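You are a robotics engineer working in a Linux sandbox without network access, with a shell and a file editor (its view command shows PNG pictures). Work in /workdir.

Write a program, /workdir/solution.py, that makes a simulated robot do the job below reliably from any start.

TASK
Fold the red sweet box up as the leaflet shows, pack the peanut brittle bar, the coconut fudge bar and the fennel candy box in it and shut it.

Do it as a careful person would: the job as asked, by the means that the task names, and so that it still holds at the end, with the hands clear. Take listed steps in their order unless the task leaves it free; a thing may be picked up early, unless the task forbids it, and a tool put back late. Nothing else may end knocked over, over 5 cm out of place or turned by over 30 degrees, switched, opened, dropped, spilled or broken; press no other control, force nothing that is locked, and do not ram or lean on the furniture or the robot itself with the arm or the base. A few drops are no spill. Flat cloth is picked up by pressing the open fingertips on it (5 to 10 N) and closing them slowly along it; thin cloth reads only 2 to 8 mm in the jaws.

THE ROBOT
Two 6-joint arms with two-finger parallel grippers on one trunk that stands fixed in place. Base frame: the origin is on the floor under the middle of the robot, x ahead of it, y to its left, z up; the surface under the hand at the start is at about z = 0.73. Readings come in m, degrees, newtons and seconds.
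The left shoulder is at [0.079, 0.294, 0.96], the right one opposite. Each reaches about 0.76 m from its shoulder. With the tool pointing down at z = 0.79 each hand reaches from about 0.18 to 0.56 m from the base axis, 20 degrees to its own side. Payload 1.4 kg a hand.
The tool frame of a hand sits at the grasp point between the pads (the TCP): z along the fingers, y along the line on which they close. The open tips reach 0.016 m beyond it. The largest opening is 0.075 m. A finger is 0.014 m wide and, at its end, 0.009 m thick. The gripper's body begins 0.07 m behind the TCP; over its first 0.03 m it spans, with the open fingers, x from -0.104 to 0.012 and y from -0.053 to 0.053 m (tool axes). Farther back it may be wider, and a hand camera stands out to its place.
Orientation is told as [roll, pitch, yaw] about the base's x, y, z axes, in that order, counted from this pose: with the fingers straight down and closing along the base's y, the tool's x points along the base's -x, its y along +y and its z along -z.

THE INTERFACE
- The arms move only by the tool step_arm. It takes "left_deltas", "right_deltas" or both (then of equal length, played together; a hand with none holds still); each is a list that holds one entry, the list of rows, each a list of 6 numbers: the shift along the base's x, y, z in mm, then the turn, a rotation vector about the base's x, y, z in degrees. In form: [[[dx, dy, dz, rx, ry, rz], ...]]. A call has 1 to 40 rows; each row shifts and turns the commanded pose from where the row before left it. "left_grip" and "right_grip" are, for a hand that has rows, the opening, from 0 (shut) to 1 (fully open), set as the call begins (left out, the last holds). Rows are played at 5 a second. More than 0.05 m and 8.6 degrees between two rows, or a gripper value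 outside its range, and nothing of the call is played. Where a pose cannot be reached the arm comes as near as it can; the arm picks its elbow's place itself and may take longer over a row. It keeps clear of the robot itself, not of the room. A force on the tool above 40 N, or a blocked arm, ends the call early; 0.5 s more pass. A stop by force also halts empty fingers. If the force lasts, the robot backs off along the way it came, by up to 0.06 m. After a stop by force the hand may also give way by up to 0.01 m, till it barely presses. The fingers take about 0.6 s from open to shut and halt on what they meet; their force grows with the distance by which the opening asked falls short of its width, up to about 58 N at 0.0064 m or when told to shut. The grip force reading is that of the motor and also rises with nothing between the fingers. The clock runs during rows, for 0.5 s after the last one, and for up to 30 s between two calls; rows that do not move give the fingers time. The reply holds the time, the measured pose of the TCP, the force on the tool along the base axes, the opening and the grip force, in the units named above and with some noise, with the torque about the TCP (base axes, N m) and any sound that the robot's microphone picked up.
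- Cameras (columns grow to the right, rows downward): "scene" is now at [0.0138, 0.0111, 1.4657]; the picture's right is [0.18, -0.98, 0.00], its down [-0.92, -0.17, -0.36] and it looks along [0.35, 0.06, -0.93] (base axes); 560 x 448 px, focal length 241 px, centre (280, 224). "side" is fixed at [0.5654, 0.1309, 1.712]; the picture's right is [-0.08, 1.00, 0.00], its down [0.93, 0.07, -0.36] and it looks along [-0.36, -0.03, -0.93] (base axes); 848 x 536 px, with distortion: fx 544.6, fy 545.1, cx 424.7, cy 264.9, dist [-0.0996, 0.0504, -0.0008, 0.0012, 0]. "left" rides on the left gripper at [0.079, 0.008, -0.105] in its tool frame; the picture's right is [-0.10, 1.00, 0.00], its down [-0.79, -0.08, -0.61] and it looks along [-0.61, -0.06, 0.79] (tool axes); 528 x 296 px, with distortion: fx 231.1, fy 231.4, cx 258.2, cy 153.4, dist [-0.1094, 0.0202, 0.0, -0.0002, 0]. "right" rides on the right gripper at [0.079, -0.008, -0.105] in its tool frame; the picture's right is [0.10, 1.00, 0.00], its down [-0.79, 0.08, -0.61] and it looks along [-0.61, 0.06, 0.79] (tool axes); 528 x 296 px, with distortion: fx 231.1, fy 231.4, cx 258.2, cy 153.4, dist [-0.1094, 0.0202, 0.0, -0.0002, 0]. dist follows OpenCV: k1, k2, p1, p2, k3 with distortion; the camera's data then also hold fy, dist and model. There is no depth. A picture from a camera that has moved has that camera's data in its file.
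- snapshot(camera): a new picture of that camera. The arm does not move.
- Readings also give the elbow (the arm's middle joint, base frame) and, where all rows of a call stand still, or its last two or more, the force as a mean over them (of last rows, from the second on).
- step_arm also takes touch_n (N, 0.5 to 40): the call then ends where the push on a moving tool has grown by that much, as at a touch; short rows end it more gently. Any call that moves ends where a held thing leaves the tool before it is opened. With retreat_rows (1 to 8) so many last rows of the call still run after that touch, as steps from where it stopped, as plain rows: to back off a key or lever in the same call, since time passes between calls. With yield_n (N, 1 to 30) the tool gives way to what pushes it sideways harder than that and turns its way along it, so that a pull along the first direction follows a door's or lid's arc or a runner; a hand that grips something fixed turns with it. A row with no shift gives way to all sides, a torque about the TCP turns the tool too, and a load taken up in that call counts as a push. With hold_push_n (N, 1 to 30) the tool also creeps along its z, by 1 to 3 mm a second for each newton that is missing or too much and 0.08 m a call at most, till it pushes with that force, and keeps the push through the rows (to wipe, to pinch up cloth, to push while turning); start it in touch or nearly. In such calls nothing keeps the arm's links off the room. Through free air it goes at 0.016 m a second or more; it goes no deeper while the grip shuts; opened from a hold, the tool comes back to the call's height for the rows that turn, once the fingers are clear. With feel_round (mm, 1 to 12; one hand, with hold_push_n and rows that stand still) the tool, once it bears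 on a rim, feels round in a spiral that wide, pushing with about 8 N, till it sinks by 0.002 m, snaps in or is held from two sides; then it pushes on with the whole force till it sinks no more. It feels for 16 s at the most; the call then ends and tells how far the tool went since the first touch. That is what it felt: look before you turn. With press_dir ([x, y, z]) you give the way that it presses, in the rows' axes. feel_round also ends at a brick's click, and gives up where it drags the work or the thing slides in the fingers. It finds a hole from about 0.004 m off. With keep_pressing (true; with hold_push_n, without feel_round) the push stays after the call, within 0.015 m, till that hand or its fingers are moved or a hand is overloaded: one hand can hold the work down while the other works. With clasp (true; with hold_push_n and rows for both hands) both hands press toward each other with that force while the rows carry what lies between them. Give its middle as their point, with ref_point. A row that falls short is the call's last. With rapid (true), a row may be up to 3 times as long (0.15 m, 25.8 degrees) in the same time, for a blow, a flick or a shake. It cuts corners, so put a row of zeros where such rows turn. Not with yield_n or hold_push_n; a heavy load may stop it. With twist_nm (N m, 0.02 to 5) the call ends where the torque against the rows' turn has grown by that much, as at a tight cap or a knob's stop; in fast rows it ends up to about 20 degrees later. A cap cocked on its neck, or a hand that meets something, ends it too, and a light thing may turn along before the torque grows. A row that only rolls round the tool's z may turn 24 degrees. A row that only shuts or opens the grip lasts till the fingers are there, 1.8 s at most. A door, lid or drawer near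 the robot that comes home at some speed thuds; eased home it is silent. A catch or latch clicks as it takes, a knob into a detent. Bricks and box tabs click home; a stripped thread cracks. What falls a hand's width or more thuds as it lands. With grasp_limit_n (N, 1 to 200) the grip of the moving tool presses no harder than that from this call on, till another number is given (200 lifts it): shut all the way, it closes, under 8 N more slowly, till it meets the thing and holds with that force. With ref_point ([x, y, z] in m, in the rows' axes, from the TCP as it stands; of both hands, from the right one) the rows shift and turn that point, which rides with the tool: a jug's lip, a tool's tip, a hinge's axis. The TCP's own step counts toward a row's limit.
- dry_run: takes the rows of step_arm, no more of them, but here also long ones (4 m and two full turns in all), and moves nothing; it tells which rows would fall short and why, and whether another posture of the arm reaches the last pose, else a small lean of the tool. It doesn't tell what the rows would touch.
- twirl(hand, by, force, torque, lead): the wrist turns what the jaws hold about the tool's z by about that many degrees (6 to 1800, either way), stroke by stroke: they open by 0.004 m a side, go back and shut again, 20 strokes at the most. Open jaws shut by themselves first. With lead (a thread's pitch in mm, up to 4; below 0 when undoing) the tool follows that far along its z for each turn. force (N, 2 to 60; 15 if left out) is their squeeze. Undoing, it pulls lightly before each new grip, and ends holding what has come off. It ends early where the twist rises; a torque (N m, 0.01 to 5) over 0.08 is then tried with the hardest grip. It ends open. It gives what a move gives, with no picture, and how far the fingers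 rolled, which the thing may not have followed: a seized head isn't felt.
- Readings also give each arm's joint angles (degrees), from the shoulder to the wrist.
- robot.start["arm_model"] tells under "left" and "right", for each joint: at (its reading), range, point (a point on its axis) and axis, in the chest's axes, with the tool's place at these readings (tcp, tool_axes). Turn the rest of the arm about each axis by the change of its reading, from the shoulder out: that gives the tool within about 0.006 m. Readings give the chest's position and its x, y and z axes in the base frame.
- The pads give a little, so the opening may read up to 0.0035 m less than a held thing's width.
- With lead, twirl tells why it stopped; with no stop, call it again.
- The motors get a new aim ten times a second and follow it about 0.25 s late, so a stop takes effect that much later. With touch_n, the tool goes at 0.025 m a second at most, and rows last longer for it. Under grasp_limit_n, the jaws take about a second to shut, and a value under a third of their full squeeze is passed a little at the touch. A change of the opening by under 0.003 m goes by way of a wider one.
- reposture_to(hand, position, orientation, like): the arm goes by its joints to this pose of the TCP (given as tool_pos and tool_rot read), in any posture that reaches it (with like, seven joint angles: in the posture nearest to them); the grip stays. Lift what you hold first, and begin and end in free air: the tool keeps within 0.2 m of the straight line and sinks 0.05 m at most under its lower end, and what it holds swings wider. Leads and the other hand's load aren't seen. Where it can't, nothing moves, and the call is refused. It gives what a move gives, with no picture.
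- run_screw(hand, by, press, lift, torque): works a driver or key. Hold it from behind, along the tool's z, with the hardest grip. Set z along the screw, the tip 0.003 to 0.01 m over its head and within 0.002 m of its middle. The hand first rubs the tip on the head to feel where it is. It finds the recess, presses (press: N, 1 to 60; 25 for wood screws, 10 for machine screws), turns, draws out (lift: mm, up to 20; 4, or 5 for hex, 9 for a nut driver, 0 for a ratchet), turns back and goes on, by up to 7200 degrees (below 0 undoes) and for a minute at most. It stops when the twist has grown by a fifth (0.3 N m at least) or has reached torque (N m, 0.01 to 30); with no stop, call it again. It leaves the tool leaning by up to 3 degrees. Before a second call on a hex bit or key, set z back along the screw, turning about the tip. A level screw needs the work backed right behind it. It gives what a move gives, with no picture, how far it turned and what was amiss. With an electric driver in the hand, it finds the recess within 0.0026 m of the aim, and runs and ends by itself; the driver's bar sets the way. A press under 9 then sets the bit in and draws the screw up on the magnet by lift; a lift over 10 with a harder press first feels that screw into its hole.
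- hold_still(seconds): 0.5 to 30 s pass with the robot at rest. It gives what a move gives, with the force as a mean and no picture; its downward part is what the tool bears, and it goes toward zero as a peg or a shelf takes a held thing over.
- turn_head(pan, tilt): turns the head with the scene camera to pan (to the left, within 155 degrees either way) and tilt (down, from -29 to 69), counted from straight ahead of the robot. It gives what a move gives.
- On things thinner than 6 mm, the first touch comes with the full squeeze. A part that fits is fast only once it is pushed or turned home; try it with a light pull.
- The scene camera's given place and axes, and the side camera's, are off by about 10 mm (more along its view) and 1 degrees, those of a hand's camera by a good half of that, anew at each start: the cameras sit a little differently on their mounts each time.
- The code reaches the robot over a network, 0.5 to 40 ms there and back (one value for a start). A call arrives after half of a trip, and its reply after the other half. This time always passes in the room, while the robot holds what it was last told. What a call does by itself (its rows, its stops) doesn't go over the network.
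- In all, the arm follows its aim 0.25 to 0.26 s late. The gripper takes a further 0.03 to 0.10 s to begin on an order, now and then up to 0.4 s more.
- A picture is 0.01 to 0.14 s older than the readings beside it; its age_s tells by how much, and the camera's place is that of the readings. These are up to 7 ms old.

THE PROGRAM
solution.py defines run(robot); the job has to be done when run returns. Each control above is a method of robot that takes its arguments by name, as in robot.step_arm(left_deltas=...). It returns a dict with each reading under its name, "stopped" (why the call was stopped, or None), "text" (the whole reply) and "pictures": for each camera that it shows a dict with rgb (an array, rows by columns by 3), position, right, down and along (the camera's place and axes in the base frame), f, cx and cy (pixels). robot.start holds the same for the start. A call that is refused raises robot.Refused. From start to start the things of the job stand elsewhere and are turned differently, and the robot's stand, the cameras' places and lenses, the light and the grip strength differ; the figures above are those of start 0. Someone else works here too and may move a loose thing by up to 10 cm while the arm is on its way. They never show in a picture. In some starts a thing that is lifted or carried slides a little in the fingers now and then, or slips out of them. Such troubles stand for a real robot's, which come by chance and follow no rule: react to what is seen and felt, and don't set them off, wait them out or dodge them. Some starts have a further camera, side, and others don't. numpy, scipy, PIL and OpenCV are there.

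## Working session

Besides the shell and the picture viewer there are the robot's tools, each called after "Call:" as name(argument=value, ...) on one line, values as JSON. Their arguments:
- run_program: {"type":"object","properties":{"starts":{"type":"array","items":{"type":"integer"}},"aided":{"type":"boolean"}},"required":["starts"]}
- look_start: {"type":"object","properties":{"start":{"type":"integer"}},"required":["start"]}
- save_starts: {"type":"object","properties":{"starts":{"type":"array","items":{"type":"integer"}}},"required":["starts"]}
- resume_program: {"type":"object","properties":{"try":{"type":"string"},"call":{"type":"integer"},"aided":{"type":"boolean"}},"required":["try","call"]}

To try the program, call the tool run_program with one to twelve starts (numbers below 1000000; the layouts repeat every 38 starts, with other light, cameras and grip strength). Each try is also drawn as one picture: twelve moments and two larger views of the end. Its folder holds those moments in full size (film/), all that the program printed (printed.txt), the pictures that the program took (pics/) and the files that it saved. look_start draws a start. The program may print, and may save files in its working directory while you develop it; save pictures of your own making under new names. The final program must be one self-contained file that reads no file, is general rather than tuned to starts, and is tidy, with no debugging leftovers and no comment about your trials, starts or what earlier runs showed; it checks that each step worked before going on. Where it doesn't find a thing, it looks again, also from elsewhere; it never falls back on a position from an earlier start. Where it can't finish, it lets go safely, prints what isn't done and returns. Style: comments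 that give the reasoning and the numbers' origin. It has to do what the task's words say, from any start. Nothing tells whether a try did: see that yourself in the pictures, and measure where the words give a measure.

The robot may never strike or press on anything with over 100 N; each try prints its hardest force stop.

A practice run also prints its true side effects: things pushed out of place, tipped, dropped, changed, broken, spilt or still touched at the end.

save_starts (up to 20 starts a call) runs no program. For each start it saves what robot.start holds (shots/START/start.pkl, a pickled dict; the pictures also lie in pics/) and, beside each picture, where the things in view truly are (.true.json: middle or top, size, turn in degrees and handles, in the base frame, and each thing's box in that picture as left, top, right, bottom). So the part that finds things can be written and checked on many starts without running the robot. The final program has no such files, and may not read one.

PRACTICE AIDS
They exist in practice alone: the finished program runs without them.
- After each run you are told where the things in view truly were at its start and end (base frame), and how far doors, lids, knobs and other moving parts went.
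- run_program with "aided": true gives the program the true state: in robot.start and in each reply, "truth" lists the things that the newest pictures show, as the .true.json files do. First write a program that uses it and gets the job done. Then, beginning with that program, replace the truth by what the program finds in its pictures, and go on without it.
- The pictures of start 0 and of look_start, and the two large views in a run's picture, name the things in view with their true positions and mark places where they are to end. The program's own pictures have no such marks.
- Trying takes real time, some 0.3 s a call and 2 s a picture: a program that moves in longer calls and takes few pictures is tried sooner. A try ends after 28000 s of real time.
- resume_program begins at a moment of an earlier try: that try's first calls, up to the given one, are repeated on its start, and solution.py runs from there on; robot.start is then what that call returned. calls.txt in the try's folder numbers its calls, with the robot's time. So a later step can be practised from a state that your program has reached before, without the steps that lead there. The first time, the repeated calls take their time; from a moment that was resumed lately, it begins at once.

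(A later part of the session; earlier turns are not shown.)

```bash
cd /workdir; cat src/60_job.py src/90_run.py
```

```text
# ---------------------------------------------------------------------------------------------------- knowing the scene

BOX_SPREAD = np.array([8, 8, .7, .4, .4, 4])        # how far a step may shift and turn the box unawares
WANTED = np.r_[.7, .7, 9, 9, 9, .3, np.full(len(NAMES), 1.5)]       # how well a look should tell its place and folds


class Job:
    def __init__(self, robot):
        self.robot, self.rng = robot, np.random.default_rng(1)
        self.hands = {side: Hand(self, side) for side in (RIGHT, LEFT)}
        self.room, self.tints, self.sweets = Room(), {}, {}
        self.box, self.angles = None, dict.fromkeys(NAMES, 0.)
        self.outcomes = []                  # other angles that the steps since the last look may have left
        self.fresh = False                  # whether nothing has been touched since the last look
        self.locked, self.packed = [], []   # sides whose tabs are in their slots; sweets that are in the box
        self.swept, self.moves = FLOOR.fill(), []       # where sweets have been in the way, and which
        self.awkward = []                   # places of the box at which an arm has failed to reach in this stage
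        self.clicks, self.done = 0, []      # how many tabs have clicked; the steps taken on the side wall in hand

    def call(self, control, **arguments):
        try:
            reply = getattr(self.robot, control)(**arguments)
        except self.robot.Refused as refusal:
            raise Trouble(f'{control} was refused: {refusal}')
        if control not in ('snapshot', 'dry_run'):
            self.clicks += reply.get('heard', '').count('click')
            for hand in self.hands.values():
                hand.read(reply)
        return reply

    def wait(self, seconds):
        self.call('hold_still', seconds=seconds)

    def free_hands(self):
        return [hand for hand in self.hands.values() if not hand.holding]

    def let_go(self):
        for hand in self.hands.values():
            if hand.holding:
                hand.retreat()

    def recover(self):
        """Get both hands clear after a trouble. Near each other the arms cut rows short unsaid, so they start afresh."""
        self.fresh = False
        for hand in sorted(self.hands.values(), key=lambda hand: bool(hand.holding)):
            for _ in range(2):
                try:
                    if hand.holding or hand.force.any() or (hand.clearances(hand.joints[None], hand.width)[0] < 20).any():
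                        hand.retreat()
                    hand.settle()
                    break
                except Trouble as trouble:
                    print('while backing off:', trouble)

    def card_distance(self, points):
        distance = np.full(points.shape[:-1], 60.)
        if self.box is not None:
            local, extent = put(inv(self.box), points), corners(self.angles)
            near = ((local > extent.min(0) - 40) & (local < extent.max(0) + 40)).all(-1)
            distance[near] = np.minimum(card_distance(local[near], self.angles), 60)
        return distance

    def survey(self):
        """Look over the table, calibrate both arms on the flat blank, and map the free table and the sweets."""
        self.box, views = None, []
        for hand in self.hands.values():
            hand.go(grip=OPEN, wait=3)
            views.append(hand.snap())
        for hand in self.hands.values():
            for x, y, tilt in ((370, 220, 25), (290, 190, 0), (225, 300, -8), (250, 410, 12)):
                views += hand.snap_from(hand.upright(vector(x, -hand.side * y, 225), tilt))
            own = [view for view in views if view.side == hand.side]
            hand.mount = fit_mount(hand, own)
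            for view in own:
                view.settle(hand)
        self.box = self.find_blank(views)
        sightings = [sighting for view in views for sighting in self.sight_blank(view)]
        for hand in self.hands.values():
            self.calibrate(sightings)
            hand.other.park()
            for pose in self.spread_lookouts(hand, [view.joints for view, *_ in sightings if view.side == hand.side]):
                for view in hand.snap_from(pose):
                    views.append(view)
                    sightings += self.sight_blank(view)
        self.calibrate(sightings, check=True)
        for view in views:
            view.settle(self.hands[view.side])
        ring = put(self.box, SHEET.points[np.abs(np.min(OUTSIDE, 0) - 20) < 1])
        for side in self.hands:
            self.tints[side] = np.median(np.vstack([look_up(colours(view), project(view.camera, ring[view.sees(ring)]))
                                                    for view in views if view.side == side]), 0)
        for name in SWEETS:
            found = find_sweet(name, views, self.tints)
            self.sweets[name] = found[0][1] if found else None
            if not found or found[0][0] > 8:
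                self.spot(name)
        self.room.survey(views, self.tints, [put(self.box, outline) for outline in OUTLINES]
                         + [put(pose, solid(name)) for name, pose in self.sweets.items()])
        self.fresh = True

    @staticmethod
    def fit_blank(view, guesses):
        """The flat blank as an arm sees it before calibration, when it may be 40 mm and 6 degrees off."""
        fits = [Fit([view], guess, {}, (40, 40, 25, 5, 5, 8), slack=(0, 0), reaches=(22, 16, 10, 6, 4, 2.5, 2))
                for guess in guesses]
        return [fit for fit in fits if fit.share > .75 and fit.matched > 70]

    def find_blank(self, views):
        reds = on_floor(views, [view.card for view in views])
        for peak in peaks_of(reds, 80, 2):
            around = peak + block((-150, -150, 0), (150, 150, 1), 30)
            for view in sorted(views, key=lambda view: -view.sees(around).sum())[:4]:
                fits = self.fit_blank(view, search_box([view], {}, peak, 130, 180))
                if fits:
                    return lying(*place_of(max(fits, key=lambda fit: fit.matched).box))
        raise Trouble('the flat blank is not to be seen')

    def sight_blank(self, view):
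        """The blank's pose in the camera's frame and the weight that it deserves, if the view shows it well."""
        fits = (self.fit_blank(view, [self.box])
                or self.fit_blank(view, search_box([view], {}, place_of(self.box), 90, 16)[:1]))
        floor = np.diag(np.repeat([.6, .12], 3) ** 2)       # what the arm model leaves unexplained
        return [(view, inv(view.camera) @ fit.box, inv(np.linalg.cholesky(fit.covariance[:6, :6] + floor)))
                for fit in fits]

    def spread_lookouts(self, hand, visited):
        """Lookouts on the blank with the joints as far apart as can be, in the order of a short round."""
        poses, joints, shares = hand.lookouts(put(self.box, EDGE_POINTS[::6]), 270, 420)
        if len(poses) < 20:
            raise Trouble(f'the {hand.name} hand cannot get a look at the blank')
        chosen = []
        for _ in range(8):
            novelty = norm(joints[:, None] - np.vstack([hand.joints, *visited, *joints[chosen]])).min(1)
            chosen.append((novelty * np.minimum(shares, .7) ** 4).argmax())
        last = hand.joints
        while chosen:
            nearest = chosen.pop(np.abs(joints[chosen] - last).max(1).argmin())
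            last = joints[nearest]
            yield poses[nearest]

    def calibrate(self, sightings, check=False):
        """Find the errors of both arms, and the blank's place, that make all sightings of the blank agree."""
        groups = {side: [np.array(column) for column in zip(*[(view.joints, view.lag, seen, weight)
                                                              for view, seen, weight in sightings if view.side == side])]
                  for side in self.hands}

        def misses(state):
            for (side, hand), errors in zip(self.hands.items(), state[:36].reshape(2, 18)):
                if groups[side]:
                    joints, lags, seen, weights = groups[side]
                    blank = hand.true(joints, lags, ERROR_MEAN + ERROR_SPREAD * errors)[0] @ hand.mount @ seen
                    yield dot(weights, difference(blank, lying(*state[36:]))[:, None])

        state = least_squares(lambda state: np.r_[np.vstack([*misses(state)]).ravel(), state[:36]],
                              np.r_[np.zeros(36), place_of(self.box)], loss='soft_l1', f_scale=2, max_nfev=20).x
        agreeing = [(norm(miss) < 6).sum() for miss in misses(state)]
        if check and (len(agreeing) < 2 or min(agreeing) < 6 or sum(agreeing) < .8 * len(sightings)):
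            raise Trouble('the sightings of the blank disagree')
        self.box = lying(*state[36:])
        for hand, errors in zip(self.hands.values(), state[:36].reshape(2, 18)):
            hand.errors = ERROR_MEAN + ERROR_SPREAD * errors
            hand.aim = hand.true(hand.planned, -hand.lead)[0]

    # ---- following the box as it is folded

    def expect(self, *outcomes):
        """The angles that the coming step should leave; after them, those that it leaves when it goes wrong."""
        self.outcomes += [{name: self.angles[name] for name in outcomes[0]}, *outcomes[1:]]
        self.angles, self.fresh = self.angles | outcomes[0], False

    def in_doubt(self):
        return [name for name in NAMES if any(name in outcome for outcome in self.outcomes)]

    def spreads(self):
        """How far each crease may be from where it is thought to be."""
        spreads = dict.fromkeys(NAMES, 5) | {'base': 3 if self.angles['base'] > 3 else .3} | dict.fromkeys(self.in_doubt(), 15)
        spreads |= {on_side(name, side): .5 for side in self.locked for name in SIDE_PANELS if name != 'wing'}
        return np.array(list(spreads.values()))

    def best_lookout(self, hand, known):
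        """The lookout that tells most about what is least known, and what would then be known (an inverse covariance)."""
        poses, joints, shares = hand.lookouts(put(self.box, corners(self.angles)), 190, 340)
        effort = np.abs(joints - hand.joints).max(1) / 100
        panels, other, options = self.box @ frames(self.angles), hand.other.bulk(), []
        for i in np.argsort(effort / 4 - shares)[:30]:
            camera = poses[i] @ hand.mount
            points, across, numbers, on_red = visible_edges(camera, panels)
            effects = np.c_[twist_effects(points, across, self.box[:3, 3]), crease_effects(panels, points, across, numbers)]
            effects /= (1 + on_red + norm(points - camera[:3, 3]) / FOCAL)[:, None]
            effects = effects[~look_up(hand.blind | shadow(camera, *other), project(camera, points))]
            then = known + effects.T @ effects
            options.append((np.log1p(np.diag(inv(then)) / WANTED ** 2).sum() + effort[i], i, then))
        if not options:
            raise Trouble(f'the {hand.name} hand cannot get a look at the box')
        _, i, known = min(options)
        return poses[i], known

    def look(self):
        """Measure the box's place and folds, from as many sides as it takes to be sure of them."""
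        if self.fresh:
            return
        hand = min(self.free_hands(), key=lambda hand: norm(put(inv(self.box) @ hand.aim, TIP)))
        hand.clear_way()
        known, views, misfits = np.diag(1 / np.r_[BOX_SPREAD, self.spreads()] ** 2), [], 0
        for _ in range(10):
            if misfits % 2:                                 # an overview helps to find the box again
                views = views[-2:] + self.look_at(self.box[:3, 3] + self.rng.normal(0, 15 * misfits, 3) * (1, 1, 0), [hand], 180)
            else:
                pose, known = self.best_lookout(hand, known)
                views = views[-3:] + hand.snap_from(pose)
            if len(views) > bool(self.outcomes):
                fit = self.track(views)
                if fit.sound:
                    self.adopt(fit)
                    doubted = [6 + NAMES.index(name) for name in self.in_doubt() if 'top' not in name and 'inner' not in name]
                    if len(views) > 2 or (fit.doubt < 2 * WANTED)[[0, 1, 5, *doubted]].all():
                        self.outcomes, self.fresh = [], True
                        return
                misfits += not fit.sound or misfits % 2
        raise Trouble('the box does not look as it should')

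    def adopt(self, fit):
        self.move_box(lying(*place_of(fit.box)))
        self.angles = fit.angles | {'base': max(fit.angles['base'], 0)}

    def move_box(self, box):
        for name in self.packed:
            self.sweets[name] = box @ inv(self.box) @ self.sweets[name]
        self.box = box

    def track(self, views):
        """The best fit among the expected state, the likely mishaps, other places, and other angles of single creases."""
        for view in views:
            view.blind |= grown(shadow(view.camera, *[put(pose, solid(name)) for name, pose in self.sweets.items()]), 3)
            if put(self.box, rim(self.angles))[:, 0].min() < BEAM[1, 0] + 40:       # card under the beam is hidden or dark
                view.blind |= shadow(view.camera, block(BEAM[0] * (1, 1, 0), BEAM[1], 40)) & ~view.card
        guesses = [self.angles] + [self.angles | outcome for outcome in self.outcomes]
        if 5 < self.angles['back'] < 95 and len(self.free_hands()) == 2 and not self.locked:
            guesses += [self.angles | {'base': angle, 'back': angle} for angle in min(self.angles['back'], 75) + np.array([0, 7])]
        if self.angles['base'] > 3:
            guesses.append(self.angles | {'base': 0})

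        spreads = self.spreads()

        def fit(box, angles):
            return Fit(views, box, angles, BOX_SPREAD, spreads + 5 * RIDES_ON[0] * (angles['base'] > 3))

        def merit(fit):
            return fit.score - 2 * sum(np.log1p(((fit.angles[name] - self.angles[name]) / spread) ** 2)
                                       for name, spread in zip(NAMES, spreads) if spread > 1)

        fits = [fit(self.box, guess) for guess in guesses]
        if not any(fit.sound and fit.share > .72 for fit in fits):
            for guess in guesses:
                fits += [fit(box, guess) for box in search_box(views, guess, place_of(self.box), 150, 40)[:2]]
                fits += [fit(self.box, guess | {'back': guess['back'] + more}) for more in (-14, -7, 7, 14) if guess['back'] > 8]
        best = max(fits, key=merit)
        for number, name in enumerate(NAMES):
            if spreads[number] > 1 and name != 'base' and 'top' not in name and best.support[name] < .65:
                # The panels that ride on this crease may have been bent to make up for it, so they start afresh.
                start = best.angles | {other: best.guess[other] for other in np.array(NAMES)[RIDES_ON[:, number]]}
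                step = 6 if name in ('back', 'lid') else 15
                angles = start[name] + step * np.arange(-3, 4) if spreads[number] < 15 else np.arange(-20, 125, step)
                if spreads[number] > 5 or best.doubt[6 + number] < 4 or name in ('back', 'lid'):
                    fits = [fit(lying(*place_of(best.box)), start | {name: angle}) for angle in angles]
                    best = max([best] + [fit for fit in fits if fit.support[name] > .6 and fit.matched > best.matched + 4],
                               key=merit)
        # What the pictures do not bear out stays as it was thought to be.
        best.angles |= {name: best.guess[name] for name in NAMES if best.support[name] < .4}
        return best

    # ---- finding the sweets

    def look_at(self, place, hands, size=70):
        """A picture of a place on the table, and of what lies within the size of it, from well above."""
        options = []
        for hand in hands:
            poses, joints, shares = hand.lookouts(place + block((-size, -size, 0), (size, size, 1), 50), 130 + size, 270 + size)
            sights = unit((poses @ hand.mount)[:, :3, 3] - place)
            options += zip(shares + sights[:, 2] - np.abs(joints - hand.joints).max(1) / 400, [hand] * len(poses), poses)
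        if not options:
            return []
        _, hand, pose = max(options, key=lambda option: option[0])
        hand.clear_way()
        return hand.snap_from(pose)

    def stack_height(self):
        return max([CARD] + [self.sweets[name][2, 3] + SWEETS[name][0][2] for name in self.packed])

    def spot(self, name):
        """Find a sweet: where it was last seen, else in the box, else all over the table. Any find is looked at closely."""
        places = [self.box[:3, 3], *vector([350, 480, 330, 500, 330, 350, 480], [280, 130, 80, -80, 450, -280, 330], 0)]
        if self.sweets[name] is not None:
            places.insert(0, self.sweets[name][:3, 3])
        for _ in range(12):
            if places:
                place = places.pop(0)
                views = self.look_at(place, self.free_hands())
                found = [option for option in find_sweet(name, views, self.tints, self.stack_height())
                         if (np.abs(put(inv(self.box), option[1][:3, 3])[:2]) < (90, 59)).all()]
                found = found or find_sweet(name, views, self.tints)
                if found and found[0][0] < 6.5 and norm(found[0][1][:3, 3] - place) < 110:
                    self.sweets[name] = found[0][1]
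                    return
                places[:0] = [pose[:3, 3] for _, pose in found[:1]]
        raise Trouble(f'the {name} is not to be seen')
# ---------------------------------------------------------------------------------------------------- the job

def stages(job):
    """The job in the leaflet's order: what to reach, how to tell that it is reached, the step, and how often to try it."""
    def past(name, angle, side=RIGHT):
        return lambda: job.angles[on_side(name, side)] > angle

    yield 'raise the front wall', past('front', 80), partial(fold_front, job), 24
    yield 'raise the back wall', past('back', 84), partial(fold_back, job), 10
    for side, wall in ((RIGHT, 'back'), (RIGHT, 'front'), (LEFT, 'back'), (LEFT, 'front')):
        yield f'fold in the {wall} ears', past(wall + ' ear', 75, side), partial(fold_ear, job, side, wall), 5
    for side in (LEFT, RIGHT):
        yield 'lock the side walls', partial(side_locked, job, side), partial(fold_side, job, side), 16
    for name in SWEETS:
        yield f'pack the {name}', partial(job.packed.__contains__, name), partial(pack, job, name), 8
    for side in (RIGHT, LEFT):
        yield "fold in the lid's wings", past('wing', 88, side), partial(fold_wing, job, side), 5
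    yield 'fold the tuck flap', past('flap', 35), partial(fold_flap, job), 5
    yield 'shut the lid', past('lid', 86), partial(shut_lid, job), 6


def persist(job, reached, step, tries):
    """Look, and take the step again, until its aim is reached. Tells whether it was."""
    job.awkward = []
    for attempt in range(tries + 1):
        try:
            if job.tints:
                job.look()
            if reached():
                return True
            if attempt < tries:
                step()
        except Trouble as trouble:
            print('trouble:', trouble)
            if isinstance(trouble, OutOfReach) and job.tints:
                job.awkward.append(place_of(job.box))
            job.recover()
    return False


def run(robot):
    job = Job(robot)
    todo = [('find the blank and the sweets', lambda: job.fresh, job.survey, 3), *stages(job)]
    while todo and persist(job, *todo[0][1:]):
        todo.pop(0)
    job.recover()
    print('Not done: ' + ', '.join(dict.fromkeys(stage[0] for stage in todo)) if todo else 'The box is packed and shut.')
```

```bash
cd /workdir; cat src/70_place.py src/75_sweets.py
```

```text
# ---------------------------------------------------------------------------------------------------- moving the box

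def pinch(name, angles, spot, turn, point=TIP):
    """The pose that pinches a panel; the spot and the tool's axes are given as on the flat blank."""
    return panel(name, angles) @ at((*spot, CARD / 2), turn, point)


def bend(hand, pose_at, start, end, force, point=TIP):
    """Follow pose_at from one set of angles to another."""
    count = 1 + int(np.abs(np.subtract(end, start)).max() / 5)
    hand.move(*[pose_at(*np.atleast_1d(angles)) for angles in ramp(start, end, count)], force=force, point=point,
              turn=6, step=12)


def shut_jaws(hand):
    hand.move(grip=0, wait=3)
    if not .8 < hand.width < 6:
        raise Trouble('the jaws missed the card')


# The box is held and carried by its front wall. A grip is a place along that wall and the hand's lean.
ASIDE = 50, 45                                  # this one leaves room for the other hand
GRIPS = ASIDE, (30, 20), (0, 0), (-30, -20)


def front_grip(grip, front=90, base=0):
    """Where the box is rocked back, the jaws come down upright all the same."""
    x, lean = grip
    return pinch('front', {'base': base, 'front': front}, (x, -103), rx(90 + base) @ tilted(lean, 0, 90))


def over(pose):
    return moved(backed(pose, 45), 10 * Z)


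def holding_poses(grip, angles):
    """Left alone, the box rocks back until a half raised lid lies on the table."""
    first = front_grip(grip, angles['front'], angles['back'] if 5 < angles['back'] < 45 else angles['base'])
    return np.array([front_grip(grip), first, over(first)])


def holding_ease(hand, grip, angles, boxes):
    return np.min([hand.ease(hand.world(pose, boxes)) for pose in holding_poses(grip, angles)], 0)


class Needs:
    """The poses that a hand has to take at the box, those in which it presses hard, and whether the other holds the box."""

    def __init__(self, hand, poses, pressing=(), held=False):
        self.hand, self.held = hand, held
        self.poses = [(hand, pose, 0) for pose in poses] + [(hand, pose, 20) for pose in pressing]
        if held:
            self.poses += [(hand.other, pose, 0) for pose in holding_poses(ASIDE, hand.job.angles)]


PLACES = vector(*np.mgrid[270:560:15, -280:281:20, -204:25:6]).reshape(-1, 3)
AMPLE = 12                  # degrees of ease beyond which one place for the box is as good as another


def rate(job, places, needs, angles=None):
    """How well each place of the box (x, y, yaw) suits the needs, as the least ease that it leaves."""
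    angles, boxes = angles or job.angles, lying(*places.T)
    ease = np.minimum(FLOOR.read(job.room.table, put(boxes, OUTLINES[0])).min(-1) / 2, AMPLE)

    def limit(measure):
        """Hopeless places are not looked at any further."""
        left = np.flatnonzero(ease > -8)
        if len(left):
            ease[left] = np.minimum(ease[left], measure(left))

    def commanded(hand, pose, force, left):
        world = hand.world(pose, boxes[left])
        return hand.pressing(world, force) if force else world

    def arm_gap(left):
        links = {RIGHT: [], LEFT: []}
        for hand, pose, force in needs.poses:
            links[hand.side].append(hand.links(hand.inverse(commanded(hand, pose, force, left)))[:, ::2])
        return np.min([norm(a[:, :, None] - b[:, None]).min((1, 2)) for a in links[RIGHT] for b in links[LEFT]], 0)

    for hand, pose, force in needs.poses:
        limit(lambda left: hand.ease(commanded(hand, pose, force, left)))
        if put(pose, TIP)[2] < 5:                           # these fingertips have to stand on the table
            limit(lambda left: FLOOR.read(job.room.table, put(hand.world(pose, boxes[left]), TIP)) / 3)
    limit(lambda left: job.room.clearance(put(boxes[left], rim(angles))).min(-1) / 3)
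    limit(lambda left: job.room.clearance(put(lying(*way_to(job, places[left], 4)[:3].T), rim(angles))).min((1, 2)))
    if needs.held:
        limit(lambda left: (arm_gap(left) - ARM_GAP) / 2)
    elif angles['front'] > 60:                              # some hand has to be able to fetch the box from there
        limit(lambda left: np.max([holding_ease(hand, grip, angles, boxes[left])
                                   for hand in job.hands.values() for grip in GRIPS], 0))
    for place in job.awkward:
        ease -= 8 * (effort(place, places) < .5)
    return ease


def effort(start, places):
    return norm(places[..., :2] - start[:2]) / 100 + np.abs(wrap(places[..., 2] - start[2])) / 30


def best_place(job, choices, angles=None):
    """Among places and choices of needs, the pair that suits best. The box is not moved for a small gain."""
    places = np.vstack([place_of(job.box), PLACES])
    eases = np.array([rate(job, places, needs, angles) for needs in choices])
    scores = eases + 4 * np.minimum(eases - 5, 0) - effort(places[0], places)
    scores[:, 0] += AMPLE * (eases[:, 0] > 6)
    for name, pose in job.sweets.items():                   # nor does it go for little where a sweet has to make way
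        if name not in job.packed:
            points = put(inv(lying(*places.T)) @ pose, solid(name)[4:])
            scores -= 2 * (1 + job.moves.count(name)) * (card_distance(points, angles or job.angles).min(-1) < 25)
    choice, i = np.unravel_index(scores.argmax(), scores.shape)
    return places[i], choices[choice]


def way_to(job, place, count=12):
    change = place - place_of(job.box)
    change[..., 2] = wrap(change[..., 2])
    return place_of(job.box) + np.multiply.outer(ramp(0, 1, count), change)


def carry(hand, place, force):
    """Slide the box over the table by the panel in the jaws."""
    job, grip = hand.job, inv(hand.job.box) @ hand.aim
    hand.clear_way()
    way = way_to(job, place, 2 + int(4 * effort(place_of(job.box), place)))
    job.fresh = False
    try:
        hand.go(lying(*way.T) @ grip, force=force, step=18, turn=5)
    finally:
        job.move_box(lying(*place_of(hand.pose() @ inv(grip))))
    hand.go(job.box @ grip)             # friction leaves the soft arm a little short; it must not go on pulling


def hold(hand, grip):
    job = hand.job
    if hand.holding == grip:
        return
    job.let_go()
    job.look()
    hand.clear_way()
    start = job.angles['front'], job.angles['base']
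    pose = front_grip(grip, *start)
    hand.approach(over(pose), 34)
    job.fresh, hand.holding = False, grip
    hand.move(backed(pose, 30), pose, step=12)
    shut_jaws(hand)
    bend(hand, partial(front_grip, grip), start, (90, 0), 2)
    job.angles |= {'front': 90, 'base': 0}


def bring(job, place, keeper):
    """Carry the box to a place, changing hands where one cannot go on. The keeper is to hold it there, if any is."""
    for _ in range(4):
        if effort(place_of(job.box), place) < .2:
            return
        way = np.vstack([place_of(job.box), way_to(job, place)])
        eases = {(hand, grip): hand.ease(hand.world(front_grip(grip), lying(*way.T)))
                 for hand in job.hands.values() for grip in GRIPS}
        for (hand, grip), ease in eases.items():
            if hand.holding != grip:
                ease[0] = holding_ease(hand, grip, job.angles, job.box)
        least = np.clip(np.max([*eases.values()], 0).min() - .5, -3, 3)
        counts = {option: np.cumprod(ease > least).sum() for option, ease in eases.items()}
        hand, grip = max(counts, key=lambda option: (counts[option], option[0].holding == option[1],
                                                     option == (keeper, ASIDE), min(eases[option].min(), 8)))
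        if counts[hand, grip] < 2:
            raise OutOfReach('neither hand can carry the box')
        hold(hand, grip)
        carry(hand, way[counts[hand, grip] - 1], 2)


def arrange(job, poses, sides=(RIGHT, LEFT), pressing=(), held=False):
    """Put the box where one hand can take these poses, with the other holding it if need be. Returns that hand."""
    place, needs = best_place(job, [Needs(job.hands[side], poses, pressing, held) for side in sides])
    hand = needs.hand
    make_way(job, lying(*way_to(job, place).T), needs.poses)
    bring(job, place, hand.other if held else None)
    if held:
        hold(hand.other, ASIDE)
        hand.other.move(force=8)
    else:
        job.let_go()
    job.look()
    hand.clear_way()
    return hand


# ---- The flat blank offers nothing to grip, so a fingertip on the table shoves its edge.

GYRATION = 150              # friction resists the blank's turning as if it all acted this far from its middle


def list_shoves():
    """For pushes square to the blank's straight edges: the fingertip's spot, its direction, and the blank's motions."""
    outside = np.min(OUTSIDE, 0)
    points, normals = (values[EDGE_IS_CUT][::3] for values in (EDGE_POINTS * (1, 1, 0), EDGE_NORMALS))
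    tangents = np.cross(normals, Z)
    good = np.all([SHEET.read(outside, points + 17 * normals) > 14]
                  + [np.abs(SHEET.read(outside, points + along * tangents)) < 2 for along in (-12, 12)], 0)
    for point, normal in zip(points[good], normals[good]):
        for direction in put(rz([-12, 0, 12]), -normal):
            turning = np.cross(point - MIDDLE, direction)[2] / GYRATION ** 2 + 1e-6
            pivot = twist(Z, MIDDLE + np.cross(Z, direction) / turning)
            lever = norm(put(pivot, point))
            for length in (20, 45, 75, 110, 150):           # of the fingertip's way
                yield point + 8 * normal, direction, screw(pivot, np.linspace(0, length, 8) * np.sign(turning) / lever / DEG)


def shove_poses(hand, places, directions):
    """Poses for a fingertip at the places, and their ease. Tilted into its push, a fingertip rides over the card."""
    away = (places - hand.pivots[0]) * (1, 1, 0)
    tilt = np.clip((norm(away).max(-1) - 420) / 4.5, 0, np.where(dot(unit(away[:, 0]), directions) < .2, 30, 6))
    poses = np.array([hand.upright(places + Z * 5 * sin(tilt)[:, None, None], tilt[:, None], yaw) for yaw in (0, 70, -70)])
    ease = np.minimum(hand.ease(poses[:, :, ::2]), FLOOR.read(hand.job.room.table, places[:, ::2]) / 3).min(-1)
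    best = np.minimum(ease, 8).argmax(0), np.arange(len(places))
    return poses[best], ease[best]


def shove(job, goals):
    """One push toward the nearest of the goal places, chosen by looking two pushes ahead."""
    def coordinates(boxes):
        return np.concatenate([put(boxes, MIDDLE)[..., :2], GYRATION * boxes[..., :2, 0]], -1)

    tree = cKDTree(coordinates(lying(*goals.T)))
    spots, directions, motions = map(np.array, zip(*list_shoves()))
    boxes = job.box @ motions
    ways = dot(boxes[..., :3, :3], spots[:, None, None]) + boxes[..., :3, 3]
    directions = directions @ job.box[:3, :3].T
    ways = np.concatenate([ways[:, :1] - 9 * directions[:, None], ways], 1)
    plans = {hand: shove_poses(hand, ways, directions) for hand in job.hands.values()}
    ease = np.max([ease for _, ease in plans.values()], 0)
    room = job.room.clearance(put(boxes, rim({}))).min(-1)
    table = FLOOR.read(job.room.table, put(boxes, MIDDLE))
    allowed = np.flatnonzero((ease > 4) & (room.min(1) >= np.minimum(room[:, 0] - 4, 15))
                             & (table[:, -1] >= np.minimum(table[:, 0], 70)))
    if not len(allowed):
        raise Trouble('the blank cannot be shoved')
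    left = tree.query(coordinates(boxes[allowed, -1]))[0]
    costs = {}
    for i, distance in sorted(zip(allowed, left), key=lambda option: option[1])[:120]:
        next_spots = put(boxes[i, -1], spots)
        near = np.min([norm(next_spots - hand.pivots[0] * (1, 1, 0)) for hand in plans], 0) < 460
        near &= (next_spots[:, 0] > 250) & (FLOOR.read(job.room.table, next_spots) > 20)
        then = tree.query(coordinates(boxes[i, -1] @ motions[near, -1]))[0].min(initial=np.inf)
        costs[i] = min(distance, then + 15) + .3 * distance + .03 * norm(ways[i, -1] - ways[i, 0])
    i = min(costs, key=costs.get)
    hand = max(plans, key=lambda hand: plans[hand][1][i])
    poses = plans[hand][0][i]
    if make_way(job, boxes[i], [], ways[i]):
        return
    hand.clear_way()
    hand.travel(moved(poses[0], 30 * Z), 0)
    job.fresh = False
    hand.go(moved(poses[0], 2 * Z), step=10)
    hand.go(poses[0], force=1)
    rise = 0
    for part in np.array_split(np.arange(1, 9), 3):
        hand.go(moved(poses[part], rise * Z), step=12)
        while hand.lag() > 12 and rise < 6:                 # the fingertip sticks to the table
            rise += 1.5
            hand.go(moved(poses[part[-1]], rise * Z))
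        job.move_box(boxes[i, part[-1] - 1])
        if hand.lag() > 25:                                 # the blank has met something
            break
    hand.go(moved(hand.pose(), 35 * Z - 5 * directions[i]), force=0, step=12)


def lay_out(job, poses, pressing):
    """The hand that can take these poses at the flat blank; if neither can, None, after a shove toward a better place."""
    choices = [Needs(hand, poses, pressing) for hand in job.hands.values()]
    places = np.vstack([place_of(job.box), PLACES])
    scores = np.array([rate(job, places, needs) for needs in choices])
    if scores[:, 0].max() < min(scores.max() - 4, 5):
        return shove(job, places[scores.max(0) > min(scores.max() - 1.5, 10)])
    needs = choices[scores[:, 0].argmax()]
    if not make_way(job, job.box[None], needs.poses):
        needs.hand.clear_way()
        return needs.hand
# ---------------------------------------------------------------------------------------------------- the sweets

def list_grasps():
    """Grasps across a sweet's width in its own frame, and what each costs: upright and square is best."""
    lean, roll, yaw, flip = (values.ravel() for values in np.meshgrid(np.arange(-50, 51, 5), [0, -7, 7, -14, 14],
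                                                                      [0, -12, 12, -24, 24], [90, -90]))
    poses = at((0, 0, 0), rz(yaw) @ rx(roll) @ ry(lean) @ rz(flip) @ DOWN)
    lift = 2.5 - put(poses, np.vstack(hand_parts(45)))[..., 2].min(-1)
    return moved(poses, np.outer(lift, Z))[lift < 13], (np.abs(lean) + 3 * np.abs(roll) + 2 * np.abs(yaw))[lift < 13]


GRASPS, GRASP_COSTS = list_grasps()
UPRIGHT = GRASPS[GRASP_COSTS == 0]


def opening(name):
    return SWEETS[name][0][1] + 22


def choose_grasp(job, name, hands, goal=None):
    """The cheapest grasp that a hand reaches, if given also with the sweet at the goal: (cost, hand, grasp), or None."""
    options, pose = [], job.sweets[name]
    fingers = put(pose @ GRASPS, np.vstack(hand_parts(opening(name))[:2])[::3])
    gaps = [sweet_distance(other, place, fingers).min(-1) for other, place in job.sweets.items()
            if other != name and place[2, 3] > pose[2, 3] - 8]
    gaps.append(job.card_distance(put(pose @ GRASPS, np.vstack(hand_parts(opening(name)))[::4])).min(-1) + 3 * (pose[2, 3] > 0))
    costs = GRASP_COSTS + 8 * np.maximum(4 - np.min(gaps, 0), 0)
    for hand in hands:
        ease = np.min([hand.ease(moved(end @ GRASPS, up * Z)) for end in (pose, pose if goal is None else goal)
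                       for up in (0, 50)], 0)
        cost = np.where(ease > 2, costs + 3 * np.maximum(AMPLE - ease, 0), np.inf)
        options.append((cost.min(), hand, GRASPS[cost.argmin()]))
    best = min(options, key=lambda option: option[0])
    return best if np.isfinite(best[0]) else None


def held(hand, name):
    return 10 < hand.width < opening(name) - 6


def transfer(hand, name, grasp, goal, height):
    """Pick a sweet up and lay it down at the goal, coming from that height."""
    job = hand.job
    hand.clear_way()
    hand.travel(moved(job.sweets[name] @ grasp, 70 * Z), OPEN)
    # Loose things get moved about, so the last look comes just before the hand goes down.
    found = find_sweet(name, [hand.snap()], job.tints)
    if found and norm(found[0][1][:3, 3] - job.sweets[name][:3, 3]) > 12:
        raise Trouble(f'the {name} has moved')
    pose = job.sweets[name] @ grasp
    hand.go(moved(pose, 25 * Z), grip=opening(name))
    hand.go(pose, step=10)
    hand.go(grip=0, squeeze=18, wait=6)
    hand.go(moved(pose, 45 * Z), step=15)
    if not held(hand, name):
        raise Trouble(f'the jaws missed the {name}')
    hand.load = put(inv(grasp), solid(name))
    try:
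        hand.travel(moved(goal @ grasp, height * Z))
        if held(hand, name):
            hand.go(moved(goal @ grasp, 15 * Z), step=20)
            hand.go(goal @ grasp, step=8)
    except Trouble:
        if held(hand, name):                # it is laid back, not dropped
            hand.travel(moved(pose, 45 * Z))
            hand.go(pose, step=10)
        raise
    if not held(hand, name):
        raise Trouble(f'the {name} slipped out')
    job.sweets[name], hand.load = goal, np.zeros((0, 3))
    hand.go(grip=opening(name) - 4, wait=3)
    hand.go(moved(hand.aim, (height + 20) * Z), step=20)


def set_aside(job, name):
    """Lay a sweet where it is easy to pick up again, away from where the box and the hands have been or will be."""
    job.let_go()
    job.spot(name)
    choice = choose_grasp(job, name, job.hands.values())
    if choice is None:
        raise Trouble(f'the {name} is out of reach')
    _, hand, grasp = choice
    goals = lying(*np.mgrid[140:540:20, -560:561:20, 0:360:30].reshape(3, -1))
    outlines = put(goals, block(*footprint(name)[::2], 30))
    ease = np.minimum(hand.ease(goals @ grasp), np.max([hand.ease(goals @ upright) for upright in UPRIGHT], 0))
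    gaps = [FLOOR.read(np.minimum(job.room.table, job.room.free), outlines) + 15, job.card_distance(outlines)]
    gaps += [sweet_distance(other, pose, outlines) for other, pose in job.sweets.items() if other != name]
    gap = np.min(gaps, (0, 2))
    # The box is worked on in front of either shoulder, and its panels reach about 300 mm from its middle.
    busy = [job.box[:3, 3], vector(400, 110 * hand.side, 0), vector(400, -110 * hand.side, 0)]
    scores = (np.minimum(FLOOR.read(FLOOR.distance(job.swept), outlines).min(-1), 70) + np.minimum(gap, 60) / 2
              + np.minimum(cKDTree(busy).query(goals[:, :3, 3])[0], 360) / 4 + 3 * np.minimum(ease, AMPLE)
              - norm(goals[:, :3, 3] - job.sweets[name][:3, 3]) / 50)
    allowed = np.flatnonzero((gap > 30) & (ease > 5))
    if not len(allowed):
        raise Trouble(f'there is no room for the {name}')
    goal = goals[allowed[scores[allowed].argmax()]]
    if norm(difference(goal, job.sweets[name])) > 25:
        transfer(hand, name, grasp, goal, 50)
    job.fresh = False


def make_way(job, boxes, poses, spots=np.zeros((0, 3))):
    """Set aside the sweets that the box would meet on its way, or the hands at its end. Tells whether there were any."""
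    card = put(boxes, np.vstack([rim(job.angles), block((-93, -59, 0), (93, 59, 1), 24)])).reshape(-1, 3)
    points = np.vstack([card, spots, *[hand.points(hand.world(pose, boxes[-1]), OPEN) for hand, pose, _ in poses]])
    job.swept |= FLOOR.fill(hull_of(points[points[:, 2] < 40]))
    # A sweet that has been moved twice is left where it is: it comes to no harm by being pushed along.
    in_the_way = [name for name, pose in job.sweets.items() if name not in job.packed and job.moves.count(name) < 2
                  and sweet_distance(name, pose, points).min() < 20]
    for name in in_the_way:
        job.moves.append(name)
        set_aside(job, name)
    return bool(in_the_way)


def stowed(job, name):
    """Whether a sweet lies in the box, clear of the strips along the walls where the wings and the flap come down."""
    return (np.abs(put(inv(job.box) @ job.sweets[name], footprint(name))[:, :2] - (0, 6)) < (76, 53)).all()


def pack(job, name):
    """Stack a sweet in the middle of the box."""
    goal = shift(vector(0, -4, job.stack_height() + 1))
    upright = [moved(goal @ UPRIGHT[0], up * Z) for up in (0, 90)]
    side = LEFT if job.sweets[name][1, 3] > -100 else RIGHT
    hand = arrange(job, upright, [side])
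    job.spot(name)
    if not stowed(job, name):
        choices = [(choose_grasp(job, name, [hand], job.box @ goal @ rz(turn)), turn) for turn in (0, 180)]
        # Leaning by more than 20 degrees, the hand would not fit between the walls.
        choices = [(*choice, turn) for choice, turn in choices if choice and choice[2][2, 2] < -cos(21)]
        if not choices:
            return set_aside(job, name)
        _, _, grasp, turn = min(choices, key=lambda choice: choice[0])
        job.fresh = False
        transfer(hand, name, grasp, job.box @ goal @ rz(turn), 85)
        job.spot(name)
    if stowed(job, name):
        job.packed.append(name)
```

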